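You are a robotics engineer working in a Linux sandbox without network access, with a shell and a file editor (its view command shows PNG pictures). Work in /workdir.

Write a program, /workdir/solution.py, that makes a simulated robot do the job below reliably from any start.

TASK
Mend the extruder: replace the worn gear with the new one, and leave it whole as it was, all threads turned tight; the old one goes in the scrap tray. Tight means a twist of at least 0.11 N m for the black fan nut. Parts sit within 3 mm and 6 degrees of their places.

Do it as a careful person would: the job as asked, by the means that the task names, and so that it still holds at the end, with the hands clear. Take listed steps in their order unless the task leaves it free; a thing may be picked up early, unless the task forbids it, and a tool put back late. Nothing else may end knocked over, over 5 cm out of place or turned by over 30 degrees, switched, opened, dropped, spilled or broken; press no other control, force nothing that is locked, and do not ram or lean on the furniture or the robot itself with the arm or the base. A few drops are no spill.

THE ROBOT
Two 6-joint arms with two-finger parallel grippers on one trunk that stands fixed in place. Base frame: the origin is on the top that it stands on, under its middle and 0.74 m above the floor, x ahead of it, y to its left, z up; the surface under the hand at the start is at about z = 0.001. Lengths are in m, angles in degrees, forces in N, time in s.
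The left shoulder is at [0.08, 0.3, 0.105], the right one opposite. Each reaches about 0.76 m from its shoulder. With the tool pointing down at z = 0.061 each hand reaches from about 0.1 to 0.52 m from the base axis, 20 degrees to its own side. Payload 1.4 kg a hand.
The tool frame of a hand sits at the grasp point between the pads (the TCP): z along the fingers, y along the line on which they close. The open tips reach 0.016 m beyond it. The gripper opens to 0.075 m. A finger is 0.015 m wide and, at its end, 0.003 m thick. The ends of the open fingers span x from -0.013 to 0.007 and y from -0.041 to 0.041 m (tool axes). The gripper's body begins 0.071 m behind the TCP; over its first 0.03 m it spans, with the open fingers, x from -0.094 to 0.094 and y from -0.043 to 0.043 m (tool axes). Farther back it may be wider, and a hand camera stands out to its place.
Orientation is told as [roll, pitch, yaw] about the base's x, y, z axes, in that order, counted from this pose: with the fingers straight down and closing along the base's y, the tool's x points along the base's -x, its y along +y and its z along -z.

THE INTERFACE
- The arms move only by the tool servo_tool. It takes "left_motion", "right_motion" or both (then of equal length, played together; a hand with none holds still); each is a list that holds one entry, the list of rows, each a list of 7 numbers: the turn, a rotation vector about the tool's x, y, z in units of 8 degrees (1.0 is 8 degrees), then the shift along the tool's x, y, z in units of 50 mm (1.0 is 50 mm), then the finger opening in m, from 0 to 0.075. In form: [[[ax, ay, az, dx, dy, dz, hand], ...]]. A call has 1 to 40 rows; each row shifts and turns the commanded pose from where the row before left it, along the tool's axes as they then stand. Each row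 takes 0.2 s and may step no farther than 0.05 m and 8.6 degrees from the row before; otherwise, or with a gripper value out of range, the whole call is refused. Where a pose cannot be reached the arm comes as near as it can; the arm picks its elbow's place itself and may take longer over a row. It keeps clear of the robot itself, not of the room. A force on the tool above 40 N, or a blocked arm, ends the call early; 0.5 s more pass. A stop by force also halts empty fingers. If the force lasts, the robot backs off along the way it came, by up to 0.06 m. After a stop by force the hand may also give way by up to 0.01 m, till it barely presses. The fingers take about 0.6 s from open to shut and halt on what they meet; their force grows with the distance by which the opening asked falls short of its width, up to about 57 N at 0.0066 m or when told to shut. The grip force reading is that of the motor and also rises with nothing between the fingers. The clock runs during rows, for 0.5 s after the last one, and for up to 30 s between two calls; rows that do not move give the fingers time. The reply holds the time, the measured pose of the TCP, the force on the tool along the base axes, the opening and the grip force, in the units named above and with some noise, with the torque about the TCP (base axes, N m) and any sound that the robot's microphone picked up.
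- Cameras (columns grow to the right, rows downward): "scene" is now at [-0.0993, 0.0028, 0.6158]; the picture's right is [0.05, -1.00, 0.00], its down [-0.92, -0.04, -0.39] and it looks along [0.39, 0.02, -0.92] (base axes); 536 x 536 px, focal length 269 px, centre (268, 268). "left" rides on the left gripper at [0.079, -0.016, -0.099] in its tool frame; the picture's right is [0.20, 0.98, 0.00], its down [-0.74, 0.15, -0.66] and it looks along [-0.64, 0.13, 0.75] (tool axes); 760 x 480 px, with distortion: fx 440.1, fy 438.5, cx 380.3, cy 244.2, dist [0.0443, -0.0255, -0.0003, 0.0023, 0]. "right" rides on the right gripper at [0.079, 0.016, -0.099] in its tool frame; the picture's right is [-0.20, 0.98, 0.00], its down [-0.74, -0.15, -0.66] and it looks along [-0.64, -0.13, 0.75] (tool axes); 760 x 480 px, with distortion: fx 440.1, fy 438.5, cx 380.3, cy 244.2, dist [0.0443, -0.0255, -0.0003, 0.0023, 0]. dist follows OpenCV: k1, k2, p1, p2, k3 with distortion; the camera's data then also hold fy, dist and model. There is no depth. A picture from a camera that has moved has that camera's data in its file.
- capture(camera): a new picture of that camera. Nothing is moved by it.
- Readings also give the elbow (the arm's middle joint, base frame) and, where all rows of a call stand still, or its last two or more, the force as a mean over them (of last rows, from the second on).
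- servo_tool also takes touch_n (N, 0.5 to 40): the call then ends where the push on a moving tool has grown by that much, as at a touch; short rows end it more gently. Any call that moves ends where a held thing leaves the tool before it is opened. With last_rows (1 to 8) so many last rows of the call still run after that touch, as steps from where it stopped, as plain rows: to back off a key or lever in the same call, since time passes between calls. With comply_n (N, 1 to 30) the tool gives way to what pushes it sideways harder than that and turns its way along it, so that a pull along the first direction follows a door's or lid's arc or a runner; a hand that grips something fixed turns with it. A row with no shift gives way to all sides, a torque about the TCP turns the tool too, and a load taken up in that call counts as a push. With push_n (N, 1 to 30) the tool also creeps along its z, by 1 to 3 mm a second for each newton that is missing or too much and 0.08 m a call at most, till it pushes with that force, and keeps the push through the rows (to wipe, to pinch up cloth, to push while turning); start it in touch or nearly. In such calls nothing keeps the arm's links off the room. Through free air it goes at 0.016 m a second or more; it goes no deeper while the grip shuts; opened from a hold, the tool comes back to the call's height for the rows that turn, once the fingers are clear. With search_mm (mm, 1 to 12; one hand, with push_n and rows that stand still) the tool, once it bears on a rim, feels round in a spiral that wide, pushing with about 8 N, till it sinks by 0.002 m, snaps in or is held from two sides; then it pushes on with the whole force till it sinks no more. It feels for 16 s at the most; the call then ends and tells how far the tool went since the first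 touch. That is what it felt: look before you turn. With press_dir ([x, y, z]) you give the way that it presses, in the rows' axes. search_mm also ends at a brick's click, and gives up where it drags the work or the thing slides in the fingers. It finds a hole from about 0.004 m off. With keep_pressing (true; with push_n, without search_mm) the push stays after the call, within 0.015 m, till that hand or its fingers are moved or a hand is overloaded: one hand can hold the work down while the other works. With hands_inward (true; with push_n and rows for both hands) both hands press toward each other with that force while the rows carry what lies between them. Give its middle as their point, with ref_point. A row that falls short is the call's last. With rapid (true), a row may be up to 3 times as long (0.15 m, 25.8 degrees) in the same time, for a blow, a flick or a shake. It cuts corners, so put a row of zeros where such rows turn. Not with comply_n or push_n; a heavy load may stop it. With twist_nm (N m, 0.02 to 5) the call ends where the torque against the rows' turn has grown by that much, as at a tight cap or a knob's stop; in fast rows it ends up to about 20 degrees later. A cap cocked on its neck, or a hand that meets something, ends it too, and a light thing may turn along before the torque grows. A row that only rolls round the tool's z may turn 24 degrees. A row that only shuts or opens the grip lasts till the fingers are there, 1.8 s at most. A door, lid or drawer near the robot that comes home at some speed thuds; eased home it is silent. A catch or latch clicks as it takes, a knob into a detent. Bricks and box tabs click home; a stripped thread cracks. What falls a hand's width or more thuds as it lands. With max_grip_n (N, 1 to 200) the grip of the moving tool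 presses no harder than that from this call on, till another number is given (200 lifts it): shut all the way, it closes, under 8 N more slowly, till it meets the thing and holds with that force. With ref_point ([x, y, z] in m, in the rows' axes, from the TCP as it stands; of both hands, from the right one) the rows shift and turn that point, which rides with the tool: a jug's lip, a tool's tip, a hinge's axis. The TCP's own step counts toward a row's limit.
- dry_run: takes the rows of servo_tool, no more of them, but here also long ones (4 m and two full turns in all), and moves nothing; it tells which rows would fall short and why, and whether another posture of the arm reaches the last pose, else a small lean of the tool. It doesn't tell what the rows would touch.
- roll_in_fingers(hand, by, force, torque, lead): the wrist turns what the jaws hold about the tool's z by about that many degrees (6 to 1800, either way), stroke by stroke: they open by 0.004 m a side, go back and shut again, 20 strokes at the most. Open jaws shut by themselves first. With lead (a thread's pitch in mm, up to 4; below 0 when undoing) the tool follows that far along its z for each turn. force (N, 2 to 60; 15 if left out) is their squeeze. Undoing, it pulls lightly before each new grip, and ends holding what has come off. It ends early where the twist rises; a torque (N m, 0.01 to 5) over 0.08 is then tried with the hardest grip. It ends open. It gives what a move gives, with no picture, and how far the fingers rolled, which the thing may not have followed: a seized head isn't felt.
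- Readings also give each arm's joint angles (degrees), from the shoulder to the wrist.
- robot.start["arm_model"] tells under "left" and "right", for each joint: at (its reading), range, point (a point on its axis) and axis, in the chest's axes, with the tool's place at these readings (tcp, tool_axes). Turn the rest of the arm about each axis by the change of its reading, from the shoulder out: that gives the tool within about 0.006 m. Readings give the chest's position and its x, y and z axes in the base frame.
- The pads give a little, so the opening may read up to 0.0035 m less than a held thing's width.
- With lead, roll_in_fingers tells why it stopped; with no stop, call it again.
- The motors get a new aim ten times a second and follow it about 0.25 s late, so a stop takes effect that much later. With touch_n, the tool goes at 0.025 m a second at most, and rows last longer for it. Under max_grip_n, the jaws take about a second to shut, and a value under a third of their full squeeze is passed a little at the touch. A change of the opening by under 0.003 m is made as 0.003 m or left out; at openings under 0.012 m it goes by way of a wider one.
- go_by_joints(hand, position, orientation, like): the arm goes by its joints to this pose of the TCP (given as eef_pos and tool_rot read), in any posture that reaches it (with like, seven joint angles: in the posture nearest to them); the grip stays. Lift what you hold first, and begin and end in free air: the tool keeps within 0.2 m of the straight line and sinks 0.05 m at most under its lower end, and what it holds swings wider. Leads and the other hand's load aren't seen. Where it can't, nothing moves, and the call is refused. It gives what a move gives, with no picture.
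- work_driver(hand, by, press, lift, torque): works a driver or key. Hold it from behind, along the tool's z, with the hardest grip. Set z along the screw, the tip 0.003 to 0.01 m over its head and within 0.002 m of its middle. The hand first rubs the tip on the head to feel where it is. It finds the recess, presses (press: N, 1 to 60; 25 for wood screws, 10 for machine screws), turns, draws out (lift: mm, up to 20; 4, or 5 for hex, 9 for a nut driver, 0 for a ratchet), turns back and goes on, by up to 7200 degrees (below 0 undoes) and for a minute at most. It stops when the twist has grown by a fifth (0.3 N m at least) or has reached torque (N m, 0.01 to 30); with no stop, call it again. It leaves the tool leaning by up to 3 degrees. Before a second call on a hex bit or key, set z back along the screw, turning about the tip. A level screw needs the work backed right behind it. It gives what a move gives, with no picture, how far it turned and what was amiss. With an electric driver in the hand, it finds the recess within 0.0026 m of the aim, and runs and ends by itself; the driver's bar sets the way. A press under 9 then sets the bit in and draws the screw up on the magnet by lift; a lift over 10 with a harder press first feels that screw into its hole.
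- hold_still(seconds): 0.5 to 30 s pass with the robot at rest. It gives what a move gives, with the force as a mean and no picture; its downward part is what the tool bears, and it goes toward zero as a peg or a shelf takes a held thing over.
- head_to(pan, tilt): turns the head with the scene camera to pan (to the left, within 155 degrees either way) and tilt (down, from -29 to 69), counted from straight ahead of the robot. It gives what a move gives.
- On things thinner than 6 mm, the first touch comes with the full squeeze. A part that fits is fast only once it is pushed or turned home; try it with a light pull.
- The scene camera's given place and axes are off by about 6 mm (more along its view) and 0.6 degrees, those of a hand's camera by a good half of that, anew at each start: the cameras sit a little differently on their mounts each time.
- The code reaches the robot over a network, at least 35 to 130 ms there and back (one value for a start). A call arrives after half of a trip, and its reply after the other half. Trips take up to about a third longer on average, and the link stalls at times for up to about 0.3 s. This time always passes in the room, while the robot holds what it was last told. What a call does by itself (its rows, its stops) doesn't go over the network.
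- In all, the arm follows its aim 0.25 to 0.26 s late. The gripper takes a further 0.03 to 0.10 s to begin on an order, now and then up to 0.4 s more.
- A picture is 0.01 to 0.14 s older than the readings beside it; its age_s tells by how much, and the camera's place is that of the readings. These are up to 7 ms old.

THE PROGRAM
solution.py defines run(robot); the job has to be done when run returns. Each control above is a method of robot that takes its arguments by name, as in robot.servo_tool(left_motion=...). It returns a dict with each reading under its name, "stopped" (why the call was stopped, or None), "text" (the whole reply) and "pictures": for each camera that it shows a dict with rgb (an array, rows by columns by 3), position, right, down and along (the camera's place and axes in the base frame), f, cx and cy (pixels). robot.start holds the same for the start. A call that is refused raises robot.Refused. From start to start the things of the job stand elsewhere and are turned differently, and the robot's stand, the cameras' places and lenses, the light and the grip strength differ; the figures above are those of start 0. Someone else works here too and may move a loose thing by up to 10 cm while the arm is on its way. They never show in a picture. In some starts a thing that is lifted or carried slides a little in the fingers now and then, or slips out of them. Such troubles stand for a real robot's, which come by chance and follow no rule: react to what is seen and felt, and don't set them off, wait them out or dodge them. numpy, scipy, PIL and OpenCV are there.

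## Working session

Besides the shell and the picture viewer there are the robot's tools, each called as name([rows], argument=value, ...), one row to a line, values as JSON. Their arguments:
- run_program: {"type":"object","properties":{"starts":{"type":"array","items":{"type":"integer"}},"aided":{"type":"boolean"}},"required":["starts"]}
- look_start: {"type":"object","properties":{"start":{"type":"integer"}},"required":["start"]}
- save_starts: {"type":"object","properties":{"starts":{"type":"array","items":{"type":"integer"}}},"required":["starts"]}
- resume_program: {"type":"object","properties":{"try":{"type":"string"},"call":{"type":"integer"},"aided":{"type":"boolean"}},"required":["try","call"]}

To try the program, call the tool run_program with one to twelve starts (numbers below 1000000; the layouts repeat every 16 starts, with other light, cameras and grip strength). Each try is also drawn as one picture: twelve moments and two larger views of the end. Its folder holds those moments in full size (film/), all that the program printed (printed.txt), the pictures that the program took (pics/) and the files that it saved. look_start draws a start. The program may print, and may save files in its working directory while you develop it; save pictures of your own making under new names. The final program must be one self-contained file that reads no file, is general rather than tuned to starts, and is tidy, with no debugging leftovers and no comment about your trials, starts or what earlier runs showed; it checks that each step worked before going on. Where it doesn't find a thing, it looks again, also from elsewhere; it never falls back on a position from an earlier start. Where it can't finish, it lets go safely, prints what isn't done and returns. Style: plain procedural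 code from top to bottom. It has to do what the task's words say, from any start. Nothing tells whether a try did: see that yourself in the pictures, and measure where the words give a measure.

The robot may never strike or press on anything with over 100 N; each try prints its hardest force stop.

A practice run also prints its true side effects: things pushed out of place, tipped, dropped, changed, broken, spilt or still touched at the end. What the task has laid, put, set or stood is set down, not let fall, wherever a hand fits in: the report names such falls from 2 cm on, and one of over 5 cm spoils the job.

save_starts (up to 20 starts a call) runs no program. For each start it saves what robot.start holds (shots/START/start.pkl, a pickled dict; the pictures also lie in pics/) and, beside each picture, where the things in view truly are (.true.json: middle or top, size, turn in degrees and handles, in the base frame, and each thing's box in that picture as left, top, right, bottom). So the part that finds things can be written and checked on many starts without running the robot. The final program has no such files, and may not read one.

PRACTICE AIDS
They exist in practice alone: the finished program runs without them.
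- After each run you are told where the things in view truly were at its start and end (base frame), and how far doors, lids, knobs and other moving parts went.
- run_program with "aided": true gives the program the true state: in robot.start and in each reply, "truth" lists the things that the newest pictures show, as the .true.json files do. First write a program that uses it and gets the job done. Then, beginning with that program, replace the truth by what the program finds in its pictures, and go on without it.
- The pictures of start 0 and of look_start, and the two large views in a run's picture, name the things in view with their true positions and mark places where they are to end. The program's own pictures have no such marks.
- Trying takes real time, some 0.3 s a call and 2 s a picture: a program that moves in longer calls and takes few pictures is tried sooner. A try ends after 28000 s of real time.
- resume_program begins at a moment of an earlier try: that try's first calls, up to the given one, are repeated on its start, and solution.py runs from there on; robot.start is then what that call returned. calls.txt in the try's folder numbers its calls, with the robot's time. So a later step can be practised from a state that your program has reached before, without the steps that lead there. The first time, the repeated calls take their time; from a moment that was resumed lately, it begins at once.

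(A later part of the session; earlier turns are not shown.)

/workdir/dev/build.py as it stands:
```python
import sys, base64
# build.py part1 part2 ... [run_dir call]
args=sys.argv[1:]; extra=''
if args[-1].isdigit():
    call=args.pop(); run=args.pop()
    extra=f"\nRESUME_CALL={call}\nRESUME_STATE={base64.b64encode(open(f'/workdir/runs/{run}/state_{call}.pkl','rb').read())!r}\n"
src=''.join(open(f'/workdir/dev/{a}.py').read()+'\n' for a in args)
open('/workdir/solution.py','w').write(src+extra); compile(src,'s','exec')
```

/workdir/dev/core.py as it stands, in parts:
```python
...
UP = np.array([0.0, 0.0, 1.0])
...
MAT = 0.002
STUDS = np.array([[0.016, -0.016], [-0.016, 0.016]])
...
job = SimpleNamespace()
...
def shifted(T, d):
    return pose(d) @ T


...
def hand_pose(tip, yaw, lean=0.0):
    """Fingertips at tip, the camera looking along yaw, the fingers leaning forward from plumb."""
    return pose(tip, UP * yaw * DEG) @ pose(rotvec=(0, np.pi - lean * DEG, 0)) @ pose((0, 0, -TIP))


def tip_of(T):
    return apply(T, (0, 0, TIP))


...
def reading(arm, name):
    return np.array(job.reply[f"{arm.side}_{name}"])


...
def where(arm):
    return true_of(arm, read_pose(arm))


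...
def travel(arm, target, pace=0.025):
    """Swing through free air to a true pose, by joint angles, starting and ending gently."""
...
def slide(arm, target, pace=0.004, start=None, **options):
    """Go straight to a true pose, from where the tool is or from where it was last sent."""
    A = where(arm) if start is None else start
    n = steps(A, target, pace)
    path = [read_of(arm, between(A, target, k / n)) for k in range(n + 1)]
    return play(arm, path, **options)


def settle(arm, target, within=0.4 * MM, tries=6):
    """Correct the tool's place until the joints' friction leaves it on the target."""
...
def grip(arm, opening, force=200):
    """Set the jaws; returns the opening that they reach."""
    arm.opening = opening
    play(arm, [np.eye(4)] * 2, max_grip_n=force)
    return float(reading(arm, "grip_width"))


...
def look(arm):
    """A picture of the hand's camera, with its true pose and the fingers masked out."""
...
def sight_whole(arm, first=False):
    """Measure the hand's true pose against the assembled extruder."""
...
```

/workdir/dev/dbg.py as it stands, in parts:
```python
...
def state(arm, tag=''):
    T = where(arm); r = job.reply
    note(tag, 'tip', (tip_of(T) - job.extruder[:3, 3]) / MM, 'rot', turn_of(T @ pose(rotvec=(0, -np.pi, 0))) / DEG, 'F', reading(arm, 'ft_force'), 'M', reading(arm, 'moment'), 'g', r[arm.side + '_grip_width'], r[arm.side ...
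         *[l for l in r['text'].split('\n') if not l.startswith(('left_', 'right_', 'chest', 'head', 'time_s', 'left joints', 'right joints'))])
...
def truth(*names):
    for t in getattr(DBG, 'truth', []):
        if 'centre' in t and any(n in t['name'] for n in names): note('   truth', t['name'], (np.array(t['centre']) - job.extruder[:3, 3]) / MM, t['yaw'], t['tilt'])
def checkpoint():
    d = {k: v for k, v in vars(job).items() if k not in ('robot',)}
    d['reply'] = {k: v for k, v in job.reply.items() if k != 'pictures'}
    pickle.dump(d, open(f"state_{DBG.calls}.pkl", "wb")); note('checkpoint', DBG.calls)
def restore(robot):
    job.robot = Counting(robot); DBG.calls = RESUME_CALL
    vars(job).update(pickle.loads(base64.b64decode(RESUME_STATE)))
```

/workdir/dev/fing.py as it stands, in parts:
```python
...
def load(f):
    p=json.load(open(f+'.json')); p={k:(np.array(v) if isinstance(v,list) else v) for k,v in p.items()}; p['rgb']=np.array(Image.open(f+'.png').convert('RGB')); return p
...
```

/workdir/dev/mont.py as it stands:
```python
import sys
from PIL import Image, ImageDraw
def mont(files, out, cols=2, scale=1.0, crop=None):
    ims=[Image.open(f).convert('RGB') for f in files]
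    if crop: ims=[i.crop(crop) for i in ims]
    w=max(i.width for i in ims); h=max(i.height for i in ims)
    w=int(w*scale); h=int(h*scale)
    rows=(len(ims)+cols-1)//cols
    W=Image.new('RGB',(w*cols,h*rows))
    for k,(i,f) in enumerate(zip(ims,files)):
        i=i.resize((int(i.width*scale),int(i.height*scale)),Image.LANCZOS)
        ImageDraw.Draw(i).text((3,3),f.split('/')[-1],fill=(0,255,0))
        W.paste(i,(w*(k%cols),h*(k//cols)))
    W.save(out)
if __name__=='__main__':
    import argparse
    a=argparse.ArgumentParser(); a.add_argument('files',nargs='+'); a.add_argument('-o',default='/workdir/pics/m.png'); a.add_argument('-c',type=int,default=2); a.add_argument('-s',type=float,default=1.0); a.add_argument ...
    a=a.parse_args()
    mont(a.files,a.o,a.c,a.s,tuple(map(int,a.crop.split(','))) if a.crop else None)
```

View /workdir/pics/m.png

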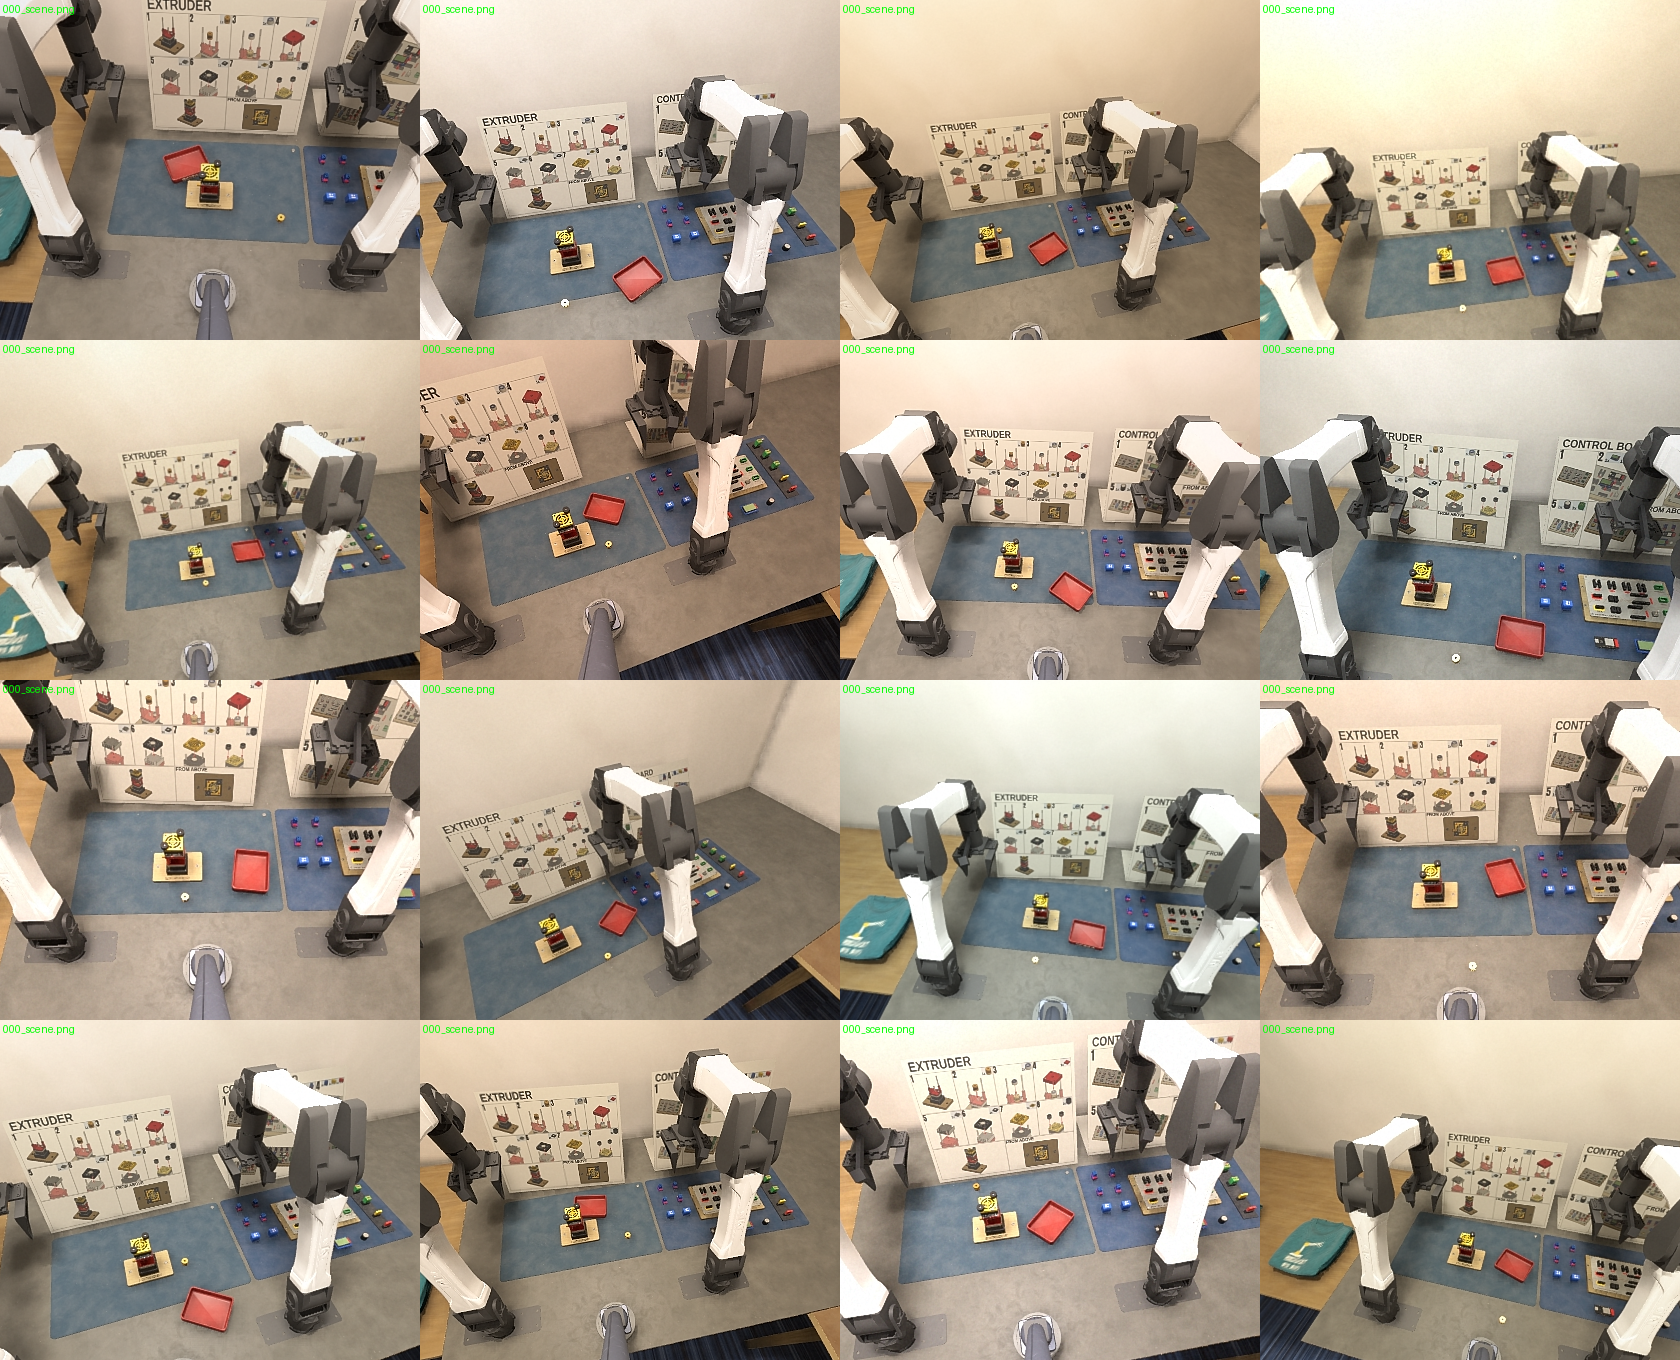

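```bash
cd /workdir; cat > dev/lay.py <<'E'
import json,glob,numpy as np
def layout(s):
    d={}
    for f in sorted(glob.glob(f'/workdir/shots/{s}/pics/*.true.json')):
        j=json.load(open(f))
        L=j if isinstance(j,list) else j.get('things',j)
        for t in L:
            if isinstance(t,dict): d.setdefault(t['name'],t)
    return d
if __name__=='__main__':
  for s in range(16):
    d=layout(s)
    E=np.array(d['fan guard']['centre'])
    g=d.get('new gear'); t=d.get('scrap tray')
    print(s,E[:2],'gear',g and g['centre'],g and (np.array(g['centre'])-[E[0],E[1],0]).round(3),'tray',t['top'],(np.array(t['top'])-[E[0],E[1],0]).round(3),t['yaw'])
E
python dev/lay.py
```

```text
0 [0.255 0.018] gear [0.196, -0.163, 0.009] [-0.059 -0.181  0.009] tray [0.345, 0.084, 0.006] [0.09  0.066 0.006] -65.0
1 [0.305 0.068] gear [0.177, 0.092, 0.008] [-0.128  0.024  0.008] tray [0.206, -0.101, 0.006] [-0.099 -0.169  0.006] -64.0
2 [0.305 0.068] gear None None tray [0.27, -0.112, 0.006] [-0.035 -0.18   0.006] 112.0
3 [0.305 0.018] gear [0.174, -0.02, 0.007] [-0.131 -0.038  0.007] tray [0.282, -0.174, 0.006] [-0.023 -0.192  0.006] 96.0
4 [ 0.305 -0.032] gear None None tray [0.349, -0.234, 0.006] [ 0.044 -0.202  0.006] 90.0
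5 [0.255 0.018] gear [0.2, -0.077, 0.009] [-0.055 -0.095  0.009] tray [0.318, -0.103, 0.006] [ 0.063 -0.121  0.006] 55.0
6 [0.305 0.118] gear [0.231, 0.109, 0.009] [-0.074 -0.009  0.009] tray [0.222, -0.064, 0.006] [-0.083 -0.182  0.006] 54.0
7 [0.305 0.168] gear [0.142, 0.067, 0.007] [-0.163 -0.101  0.007] tray [0.211, -0.078, 0.006] [-0.094 -0.246  0.006] 84.0
8 [0.255 0.068] gear [0.17, 0.049, 0.009] [-0.085 -0.019  0.009] tray [0.236, -0.111, 0.006] [-0.019 -0.179  0.006] 172.0
9 [ 0.305 -0.032] gear [0.192, -0.142, 0.009] [-0.113 -0.11   0.009] tray [0.293, -0.233, 0.006] [-0.012 -0.201  0.006] 121.0
10 [0.305 0.068] gear [0.155, 0.067, 0.007] [-0.15  -0.001  0.007] tray [0.259, -0.09, 0.006] [-0.046 -0.158  0.006] -98.0
11 [0.305 0.068] gear [0.105, -0.027, 0.007] [-0.2   -0.095  0.007] tray [0.355, -0.123, 0.006] [ 0.05  -0.191  0.006] 14.0
12 [0.305 0.018] gear [0.292, -0.079, 0.009] [-0.013 -0.097  0.009] tray [0.145, -0.097, 0.005] [-0.16  -0.115  0.005] 56.0
13 [0.305 0.068] gear [0.261, -0.084, 0.009] [-0.044 -0.152  0.009] tray [0.396, 0.02, 0.006] [ 0.091 -0.048  0.006] 81.0
14 [0.305 0.068] gear [0.451, 0.111, 0.009] [0.146 0.043 0.009] tray [0.291, -0.081, 0.006] [-0.014 -0.149  0.006] 135.0
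15 [0.305 0.118] gear [0.119, -0.039, 0.007] [-0.186 -0.157  0.007] tray [0.31, -0.048, 0.006] [ 0.005 -0.166  0.006] 70.0
```

```bash
cd /workdir; cat > dev/e5.py <<'E'
def put(arm, spot, yaw, below, names):
    E = job.extruder[:3, 3]
    T = where(arm); slide(arm, shifted(T, UP * (0.15 - tip_of(T)[2])), 0.003); look(arm); truth(*names)
    travel(arm, hand_pose(E + (*spot, 0.15), yaw), 0.015)
    travel(arm, hand_pose(E + (*spot, 0.03), yaw), 0.015); state(arm, 'over'); look(arm); truth(*names)
    r = slide(arm, hand_pose(E + (*spot, MAT + below - 0.006), yaw), 0.002, touch_n=3); state(arm, 'down'); look(arm); truth(*names)
    grip(arm, float(reading(arm, 'grip_width')) + 0.014); state(arm, 'open')
    slide(arm, hand_pose(E + (*spot, 0.03), yaw), 0.006); look(arm); truth(*names)
    travel(arm, hand_pose(E + (*spot, 0.15), yaw))

def run(robot):
    restore(robot)
    arm = job.arm; arm.opening = 0.0
    E = job.extruder[:3, 3]
    put(arm, (-0.07, 0.12), 0, 0.004, ['nut'])
    c = E + np.r_[STUDS[0], 0]
    grip(arm, 0.027)
    T = hand_pose(c + UP * 0.135, -30); travel(arm, T); settle(arm, T); sight_whole(arm); settle(arm, T); state(arm)
    T = hand_pose(c + UP * 0.1165, -30); slide(arm, T); settle(arm, T); state(arm)
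    for k in range(3):
        job.reply = job.robot.roll_in_fingers(hand='left', by=-1800, force=20, lead=-0.75)
        state(arm, 'roll'); look(arm); truth('nut')
        if reading(arm, 'grip_width') < 0.019: break
    arm.opening = 0.0
    put(arm, (-0.07, 0.16), 0, 0.004, ['nut'])
    checkpoint()
    for name, z, spot in (('guard', 0.1085, (0.0, 0.13)), ('fan', 0.100, (0.0, 0.21)), ('sink', 0.089, (0.08, 0.13)), ('cover', 0.080, (0.08, 0.21))):
        grip(arm, 0.056)
        T = hand_pose(E + UP * 0.135, 0); travel(arm, T); settle(arm, T); look(arm)
        if name == 'guard': sight_whole(arm); settle(arm, T)
        T = hand_pose(E + UP * z, 0); slide(arm, T); settle(arm, T); state(arm, name); look(arm)
        grip(arm, 0.0, 15); state(arm, 'shut'); look(arm)
        put(arm, spot, 0, 0.002, [name])
        checkpoint()
    grip(arm, 0.05)
    for d, yaw, lean in [((0, 0, 0.135), 0, 0), ((0, 0, 0.135), -45, 0), ((0, 0, 0.135), -90, 0), ((0, 0, 0.135), 45, 0), ((0, 0, 0.10), -45, 0), ((0, 0, 0.085), -45, 0), ((0, 0, 0.135), -45, 0)]:
        travel(arm, hand_pose(E + d, yaw, lean)); state(arm); look(arm)
    truth('gear', 'bearing')
    checkpoint()
E
python dev/build.py core dbg e5 005_start7 38
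```

```text
(no output)
```

resume_program(try="005_start7", call=38, aided=true)

```text
start 7: the program ran to its end; ended at 736 s after 159 calls; force stops 0; side effects: none; picture: runs/006_start7/film.png
truly, at the start (base frame, m): new gear middle [0.142, 0.067, 0.007], turned -25.0 degrees; extruder cover middle [0.305, 0.167, 0.082], turned -90.0 degrees; heat sink middle [0.305, 0.168, 0.091], turned -90.0 degrees; cooling fan middle [0.305, 0.168, 0.102], turned -90.0 degrees; fan guard middle [0.305, 0.168, 0.11], turned -90.0 degrees; black fan nut middle [0.321, 0.151, 0.119], turned -90.0 degrees; black fan nut middle [0.289, 0.184, 0.119], turned -90.0 degrees; scrap tray top [0.211, -0.078, 0.006], turned 84.0 degrees; stepper driver middle [0.37, -0.192, 0.014], turned -90.0 degrees; stepper driver middle [0.43, -0.192, 0.014], turned -90.0 degrees; plug-in relay middle [0.305, -0.193, 0.017], turned -90.0 degrees; stepper driver middle [0.37, -0.137, 0.014], turned -90.0 degrees; stepper driver middle [0.43, -0.137, 0.014], turned -90.0 degrees; plug-in relay middle [0.305, -0.138, 0.017], turned -90.0 degrees; processor module middle [0.22, -0.277, 0.009], turned -90.0 degrees; leaflet middle [0.619, -0.352, 0.133], turned -90.0 degrees
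truly, at the end (base frame, m): new gear middle [0.142, 0.067, 0.007], turned -25.0 degrees; shaft bearing middle [0.305, 0.168, 0.073], turned -90.0 degrees; extruder cover middle [0.387, 0.377, 0.006], turned -90.0 degrees; heat sink middle [0.386, 0.297, 0.008], turned -90.0 degrees; cooling fan middle [0.306, 0.377, 0.007], turned -90.0 degrees; fan guard middle [0.304, 0.297, 0.005], turned -90.0 degrees; black fan nut middle [0.235, 0.327, 0.008], turned 112.0 degrees; black fan nut middle [0.237, 0.288, 0.008], turned 112.0 degrees; worn gear middle [0.305, 0.168, 0.062], turned -90.0 degrees; scrap tray top [0.211, -0.078, 0.006], turned 84.0 degrees; stepper driver middle [0.37, -0.192, 0.014], turned -90.0 degrees; stepper driver middle [0.43, -0.192, 0.014], turned -90.0 degrees; plug-in relay middle [0.305, -0.193, 0.017], turned -90.0 degrees; stepper driver middle [0.37, -0.137, 0.014], turned -90.0 degrees; stepper driver middle [0.43, -0.137, 0.014], turned -90.0 degrees; plug-in relay middle [0.305, -0.138, 0.017], turned -90.0 degrees
1.   0.2  0.8] M [-0.02 -0.04 -0.01] g 0.0416 10.3 q [ 25.3   8.8 101.4  67.8  90.5  24.7] 
[173 690.8]    truth extruder cover [  0.    0.5 151. ] -90.0 3
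[175 700.3] over tip [ 79.32 209.46  30.3 ] rot [-0.13  0.36 -0.12] F [ 0.9 -0.1  1.1] M [ 0.01 -0.01 -0.02] g 0.0416 10.5 q [-11.9  23.8  93.5  61.1  90.1 -13.1] 
[176 700.3]    truth extruder cover [ 80.  209.5  32. ] -90.0 2
[177 704.4] down tip [ 80.57 209.86   4.47] rot [-0.13  0.26 -0.12] F [-0.7 -0.4  0.2] M [0.01 0.   0.01] g 0.0416 10.5 q [-12.   25.4  97.2  55.6  90.1 -13.2] stopped in row 16 (left hand): the force on the tool changed by as much as was asked; the commanded pose now lies on the row's line, as far along as the tool got stopped in row 16 (left hand): the force on the tool changed by as much as was asked; the commanded pose now lies on the row's line, as far along as the tool got
[178 704.4]    truth extruder cover [ 81.  209.5   7. ] -90.0 1
[179 705.5] open tip [ 80.69 209.76   4.56] rot [-0.13  0.16 -0.12] F [ 0.2 -0.2 -0.1] M [ 0.02 -0.02  0.01] g 0.0557 0.0 q [-11.9  25.4  97.2  55.6  90.1 -13.2] 
[181 707.1]    truth extruder cover [ 82.  209.5   6. ] -90.0 0
[182 709.7] checkpoint 182
[184 714.7]  tip [ -0.11   0.26 135.98] rot [ 0.02  0.34 -0.3 ] F [1.7 0.6 0.2] M [-0.02 -0.01  0.02] g 0.0496 0.0 q [25.3  9.1 88.4 80.8 90.1 23.9] 
[186 717.8]  tip [  0.1    0.61 135.75] rot [ -0.08   0.14 -44.58] F [-0.6  0.2 -0.6] M [ 0.03  0.   -0.02] g 0.0496 0.0 q [ 31.3   9.7  87.7  80.7  90.2 -14.3] 
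[188 721.0]  tip [ -0.59  -0.48 134.34] rot [  0.26  -0.14 -89.98] F [-1.4  0.9 -1. ] M [-0.01 -0.05  0.  ] g 0.0496 0.0 q [ 37.    5.3  93.1  79.4  90.4 -54. ] 
[190 728.3]  tip [ -0.08  -0.12 134.58] rot [ 0.01 -0.04 44.49] F [ 1.4 -1.2  0.5] M [ 0.06 -0.01  0.02] g 0.0496 0.1 q [20.9  3.6 94.8 79.6 90.2 64.3] 
[192 733.3]  tip [  0.13   0.58 100.2 ] rot [ -0.07   0.35 -44.27] F [-0.5  0.9  1.2] M [-0.03  0.    0.02] g 0.0496 0.0 q [ 31.2   9.6  96.   72.7  90.1 -14.1] 
[194 734.4]  tip [-0.35 -0.55 84.96] rot [  0.08  -0.05 -45.06] F [ 0.7 -0.2  1.1] M [ 0.   -0.02  0.  ] g 0.0496 0.1 q [ 31.6   9.5  99.6  68.9  90.3 -14.5] 
[196 736.2]  tip [  1.51  -0.34 134.69] rot [  0.07  -0.26 -45.18] F [-0.8  0.2 -0.8] M [-0.01 -0.01  0.  ] g 0.0496 0.1 q [ 31.5   9.6  88.   80.1  90.3 -14.7] 
[197 736.2]    truth new gear [-163.  -100.5    7. ] -25.0 0
[197 736.2]    truth shaft bearing [ 0.   0.5 73. ] -90.0 0
[197 736.2]    truth worn gear [ 0.   0.5 62. ] -90.0 0
[197 736.2] checkpoint 197
```

```bash
cd /workdir; sed -e 's/stopped in row.*/TOUCH/' runs/006_start7/printed.txt | cut -c1-230 | head -90; ls runs/006_start7/pics | grep png | tr '\n' ' '
```

```text
[40 291.4]    truth black fan nut [ 16.  -16.5 119. ] -90.0 0
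[40 291.4]    truth black fan nut [-16.   15.5 151. ] -173.0 3
[42 299.4] over tip [-70.81 119.68  30.09] rot [-0.3   0.16 -0.03] F [0.3 0.  1.1] M [0.01 0.04 0.  ] g 0.0154 16.2 q [  3.2 -10.3 132.   56.5  89.9   2.2] 
[43 299.4]    truth black fan nut [ 16.  -16.5 119. ] -90.0 0
[43 299.4]    truth black fan nut [-69.  119.5  30. ] 112.0 1
[44 302.9] down tip [-69.58 119.85   8.17] rot [ 0.11 -0.04 -0.13] F [0.7 0.1 1.2] M [ 0.04 -0.02  0.02] g 0.0154 15.6 q [  3.5  -8.3 135.6  50.7  90.2   2.3] TOUCH
[45 302.9]    truth black fan nut [ 16.  -16.5 119. ] -90.0 0
[45 302.9]    truth black fan nut [-68.  120.5   8. ] 112.0 1
[46 304.1] open tip [-69.58 119.9    8.17] rot [ 0.01 -0.04 -0.13] F [-0.1  0.6 -0.3] M [-0.02  0.05  0.01] g 0.0291 0.1 q [  3.5  -8.3 135.6  50.7  90.2   2.3] 
[48 305.5]    truth black fan nut [ 16.  -16.5 119. ] -90.0 0
[48 305.5]    truth black fan nut [-68.  120.5   8. ] 112.0 0
[58 319.7] sight 0.9733 [-0.05 -0.1  -0.64] [ 0.23  0.1  -0.08]
[59 321.3]  tip [ 16.11 -16.14 134.93] rot [  0.23  -0.09 -29.91] F [-0.6  0.2 -1. ] M [ 0.   -0.01 -0.06] g 0.0262 0.1 q [30.5 14.9 81.5 81.4 90.3 -0.5] 
[64 327.8]  tip [ 16.17 -16.3  116.18] rot [  0.06   0.06 -29.91] F [0.3 0.3 0.9] M [0.01 0.   0.  ] g 0.0262 0.1 q [30.4 14.6 86.1 77.2 90.2 -0.6] 
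[65 392.2] roll tip [ 15.22 -17.54 117.11] rot [ 0.74 -0.53 69.26] F [-1.2  1.5 -0.9] M [ 0.    0.02 -0.01] g 0.0253 0.1 q [22.6  4.2 98.1 76.  90.9 90.8]  fingers rolled: -820.0 strokes: 6
[66 392.2]    truth black fan nut [ 16.  -16.5 120. ] 1.0 0
[66 392.2]    truth black fan nut [-68.  120.5   8. ] 112.0 0
[67 467.6] roll tip [ 16.2  -15.4  118.12] rot [ 2.32 -1.46 67.11] F [-0.2  1.   0.4] M [ 0.    0.03 -0.03] g 0.0253 0.1 q [23.2  5.3 96.4 77.4 92.5 89.3]  fingers rolled: -900.0 strokes: 6
[68 467.6]    truth black fan nut [ 16.  -15.5 122. ] 180.0 0
[68 467.6]    truth black fan nut [-68.  120.5   8. ] 112.0 0
[69 530.1] roll tip [ 15.55 -15.67 119.8 ] rot [ 3.1  -1.57 66.01] F [-0.5  0.8  0.9] M [ 0.01  0.03 -0.03] g 0.0253 0.0 q [23.6  5.9 95.2 78.5 93.  88.5]  fingers rolled: -720.0 strokes: 5
[70 530.1]    truth black fan nut [ 16.  -16.5 123. ] 178.0 0
[70 530.1]    truth black fan nut [-68.  120.5   8. ] 112.0 0
[72 533.1]    truth black fan nut [ 16.  -16.5 149. ] 178.0 0
[72 533.1]    truth black fan nut [-68.  120.5   8. ] 112.0 0
[74 542.1] over tip [-70.7  159.92  29.89] rot [-0.04 -0.31 -0.12] F [ 0.3 -0.7  0.7] M [-0.01  0.01  0.  ] g 0.0147 54.1 q [ -7.4 -10.2 132.   56.2  90.1  -8.6] 
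[75 542.1]    truth black fan nut [-69.  159.5  30. ] 112.0 3
[75 542.1]    truth black fan nut [-68.  120.5   8. ] 112.0 0
[76 545.4] down tip [-70.58 159.34   8.38] rot [-0.13  0.29 -0.12] F [ 0.5 -0.1  0.7] M [-0.03 -0.01  0.02] g 0.0147 53.9 q [ -7.3  -7.8 135.2  51.   90.1  -8.6] TOUCH
[77 545.4]    truth black fan nut [-69.  159.5   8. ] 112.0 3
[77 545.4]    truth black fan nut [-68.  120.5   8. ] 112.0 0
[78 546.4] open tip [-70.58 159.34   8.38] rot [-0.13  0.29 -0.12] F [ 0.1 -0.1  0.2] M [ 0.03  0.02 -0.01] g 0.0288 0.1 q [ -7.3  -7.8 135.2  51.   90.1  -8.6] 
[80 547.8]    truth black fan nut [-70.  159.5   8. ] 112.0 0
[80 547.8]    truth black fan nut [-68.  120.5   8. ] 112.0 0
[81 550.4] checkpoint 81
[86 555.9] sight 0.9757 [ 0.27 -0.25  0.21] [-0.09  0.03 -0.08]
[93 565.7] guard tip [  0.12  -0.16 108.13] rot [-0.08 -0.27 -0.  ] F [-1.9  0.1 -1. ] M [ 0.02 -0.01  0.04] g 0.0557 0.0 q [25.3  8.3 95.6 73.8 90.3 24.3] 
[95 567.6] shut tip [  0.92   0.39 108.43] rot [ 0.13 -0.28  0.1 ] F [ 0.8  0.4 -0.2] M [ 0.    0.03 -0.01] g 0.0406 13.9 q [25.3  8.5 95.4 74.  90.5 24.4] 
[98 571.2]    truth fan guard [ -1.    0.5 152. ] -90.0 0
[100 578.2] over tip [  0.03 129.61  30.57] rot [ 0.01  0.03 -0.23] F [-0.3 -0.4  0. ] M [0.01 0.02 0.  ] g 0.0406 13.5 q [  0.7   5.1 117.3  55.7  90.2  -0.6] 
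[101 578.2]    truth fan guard [  0.  129.5  33. ] -90.0 0
[102 582.3] down tip [ -1.18 129.61   3.18] rot [ 0.01  0.13 -0.33] F [ 0.  -0.2  1.1] M [ 0.02 -0.03  0.02] g 0.0406 13.6 q [  0.7   7.2 121.6  49.4  90.2  -0.7] TOUCH
[103 582.3]    truth fan guard [ -1.  129.5   5. ] -90.0 0
[104 583.4] open tip [ -0.38 129.71   3.08] rot [ 0.01  0.13 -0.33] F [-0.6 -0.3 -0.1] M [ 0.   -0.02 -0.01] g 0.0544 0.1 q [  0.7   7.4 121.4  49.4  90.2  -0.7] 
[106 585.0]    truth fan guard [ -1.  129.5   5. ] -90.0 0
[107 587.6] checkpoint 107
[118 602.1] fan tip [  0.09   0.06 100.25] rot [ 0.03 -0.18  0.01] F [ 0.1 -0.4  0.4] M [-0.01 -0.01  0.04] g 0.0544 0.1 q [25.3  8.5 97.2 72.2 90.3 24.3] 
[120 604.1] shut tip [ -0.46  -0.07 100.47] rot [-0.08  0.02 -0.19] F [-1.5  0.5  0.3] M [ 0.    0.   -0.03] g 0.0403 14.9 q [25.3  8.5 97.2 72.3 90.1 24.1] 
[123 608.3]    truth cooling fan [  0.   -0.5 151. ] -90.0 0
[123 608.3]    truth fan guard [ -1.  129.5   5. ] -90.0 0
[123 608.3]    truth black fan nut [-70.  159.5   8. ] 112.0 0
[123 608.3]    truth black fan nut [-68.  120.5   8. ] 112.0 0
[125 617.6] over tip [  0.26 209.98  31.63] rot [ 0.08  0.02 -0.32] F [-1.2  0.2  0.9] M [0.03 0.03 0.02] g 0.0403 15.0 q [-15.2   7.2 114.6  56.2  90.3 -16.6] 
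[126 617.6]    truth cooling fan [  1.  210.5  34. ] -90.0 0
[126 617.6]    truth fan guard [ -1.  129.5   5. ] -90.0 0
[126 617.6]    truth black fan nut [-70.  159.5   8. ] 112.0 0
[126 617.6]    truth black fan nut [-68.  120.5   8. ] 112.0 0
[127 621.5] down tip [ -0.44 209.99   4.73] rot [0.1  0.02 0.18] F [-0.7 -0.9  0.8] M [ 0.01  0.02 -0.01] g 0.0403 14.2 q [-15.2   9.4 118.7  50.   90.3 -16.2] TOUCH
[128 621.5]    truth cooling fan [  1.  209.5   7. ] -90.0 0
[128 621.5]    truth fan guard [ -1.  129.5   5. ] -90.0 0
[128 621.5]    truth black fan nut [-70.  159.5   8. ] 112.0 0
[128 621.5]    truth black fan nut [-68.  120.5   8. ] 112.0 0
[129 622.6] open tip [ -0.44 209.99   4.83] rot [0.1  0.02 0.18] F [-0.6 -0.8 -0.1] M [0.   0.05 0.02] g 0.0544 0.0 q [-15.3   9.4 118.7  50.   90.3 -16.2] 
[131 624.3]    truth cooling fan [  1.  209.5   7. ] -90.0 0
[131 624.3]    truth fan guard [ -1.  129.5   5. ] -90.0 0
[131 624.3]    truth black fan nut [-70.  159.5   8. ] 112.0 0
[131 624.3]    truth black fan nut [-68.  120.5   8. ] 112.0 0
[132 626.8] checkpoint 132
[145 645.4] sink tip [ 0.15 -0.17 89.28] rot [0.24 0.01 0.02] F [-0.8  0.6  0. ] M [-0.01 -0.02 -0.01] g 0.0544 0.0 q [25.4  8.8 99.3 70.  90.4 24.4] 
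[147 647.3] shut tip [-0.15  0.02 88.78] rot [0.23 0.   0.02] F [ 0.5 -1.3 -0.1] M [ 0.01 -0.01 -0.01] g 0.0406 15.7 q [25.4  8.7 99.5 69.8 90.4 24.4] 
[150 652.4]    truth heat sink [  0.    0.5 152. ] -90.0 0
[152 660.3] over tip [ 79.43 129.55  30.42] rot [-0.09  0.34 -0.23] F [-0.3  0.9  1.4] M [ 0.02  0.03 -0.03] g 0.0406 16.1 q [ 0.6 22.  96.1 60.2 90.1 -0.7] 
[153 660.3]    truth heat sink [ 80.  129.5  34. ] -90.0 0
[154 664.4] down tip [ 79.77 129.94   3.91] rot [-0.09  0.34 -0.22] F [-1.3  0.2  0.6] M [-0.03 -0.03 -0.02] g 0.0406 16.1 q [ 0.5 23.7 99.8 54.8 90.1 -0.7] TOUCH
[155 664.4]    truth heat sink [ 81.  129.5   8. ] -90.0 0
[156 665.5] open tip [ 79.77 129.88   4.01] rot [ 0.01  0.34 -0.23] F [-1.  -0.4 -0.2] M [ 0.02  0.01 -0.03] g 0.0547 0.0 q [ 0.6 23.7 99.8 54.8 90.1 -0.7] 
[158 667.1]    truth heat sink [ 81.  129.5   8. ] -90.0 0
[159 669.7] checkpoint 159
[168 683.2] cover tip [-0.03 -0.3  80.07] rot [ 0.15 -0.1   0.32] F [ 0.9 -0.5  0.7] M [0.   0.07 0.01] g 0.0547 0.1 q [ 25.4   8.9 101.3  67.8  90.4  24.7] 
[170 685.1] shut tip [-0.03  0.32 80.17] rot [ 0.25 -0.1   0.42] F [-1.   0.2  0.8] M [-0.02 -0.04 -0.01] g 0.0416 10.3 q [ 25.3   8.8 101.4  67.8  90.5  24.7] 
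[173 690.8]    truth extruder cover [  0.    0.5 151. ] -90.0 3
[175 700.3] over tip [ 79.32 209.46  30.3 ] rot [-0.13  0.36 -0.12] F [ 0.9 -0.1  1.1] M [ 0.01 -0.01 -0.02] g 0.0416 10.5 q [-11.9  23.8  93.5  61.1  90.1 -13.1] 
[176 700.3]    truth extruder cover [ 80.  209.5  32. ] -90.0 2
[177 704.4] down tip [ 80.57 209.86   4.47] rot [-0.13  0.26 -0.12] F [-0.7 -0.4  0.2] M [0.01 0.   0.01] g 0.0416 10.5 q [-12.   25.4  97.2  55.6  90.1 -13.2] TOUCH
[178 704.4]    truth extruder cover [ 81.  209.5   7. ] -90.0 1
[179 705.5] open tip [ 80.69 209.76   4.56] rot [-0.13  0.16 -0.12] F [ 0.2 -0.2 -0.1] M [ 0.02 -0.02  0.01] g 0.0557 0.0 q [-11.9  25.4  97.2  55.6  90.1 -13.2] 
[181 707.1]    truth extruder cover [ 82.  209.5   6. ] -90.0 0
[182 709.7] checkpoint 182
[184 714.7]  tip [ -0.11   0.26 135.98] rot [ 0.02  0.34 -0.3 ] F [1.7 0.6 0.2] M [-0.02 -0.01  0.02] g 0.0496 0.0 q [25.3  9.1 88.4 80.8 90.1 23.9] 
[186 717.8]  tip [  0.1    0.61 135.75] rot [ -0.08   0.14 -44.58] F [-0.6  0.2 -0.6] M [ 0.03  0.   -0.02] g 0.0496 0.0 q [ 31.3   9.7  87.7  80.7  90.2 -14.3] 
051_left.png 053_left.png 056_left.png 058_left.png 062_left.png 072_left.png 082_left.png 085_left.png 088_left.png 090_left.png 093_left.png 095_left.png 098_left.png 103_left.png 104_left.png 113_left.png 115_left.png 117_left.png 120_left.png 122_left.png 125_left.png 135_left.png 139_left.png 141_left.png 143_left.png 146_left.png 148_left.png 152_left.png 159_left.png 167_left.png 169_left.png 171_left.png 175_left.png 177_left.png 180_left.png 185_left.png 191_left.png 193_left.png 195_left.png 199_left.png 201_left.png 204_left.png 208_left.png 210_left.png 212_left.png 214_left.png 216_left.png 219_left.png 221_left.png 
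```

```bash
cd /workdir; P=runs/006_start7/pics; python dev/mont.py $P/051_left.png $P/053_left.png $P/058_left.png $P/113_left.png $P/117_left.png $P/125_left.png $P/135_left.png $P/143_left.png $P/152_left.png $P/159_left.png $P/171_left.png $P/180_left.png -c 4 -s 1.2 --crop 210,40,570,380
```

```text
(no output)
```

View /workdir/pics/m.png

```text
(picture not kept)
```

```bash
cd /workdir; P=runs/006_start7/pics; python dev/mont.py $P/185_left.png $P/191_left.png $P/195_left.png $P/204_left.png $P/208_left.png $P/210_left.png $P/212_left.png $P/214_left.png $P/216_left.png -c 3 -s 1.8 --crop 230,40,550,330; cp pics/m.png pics/m2.png
```

```text
(no output)
```

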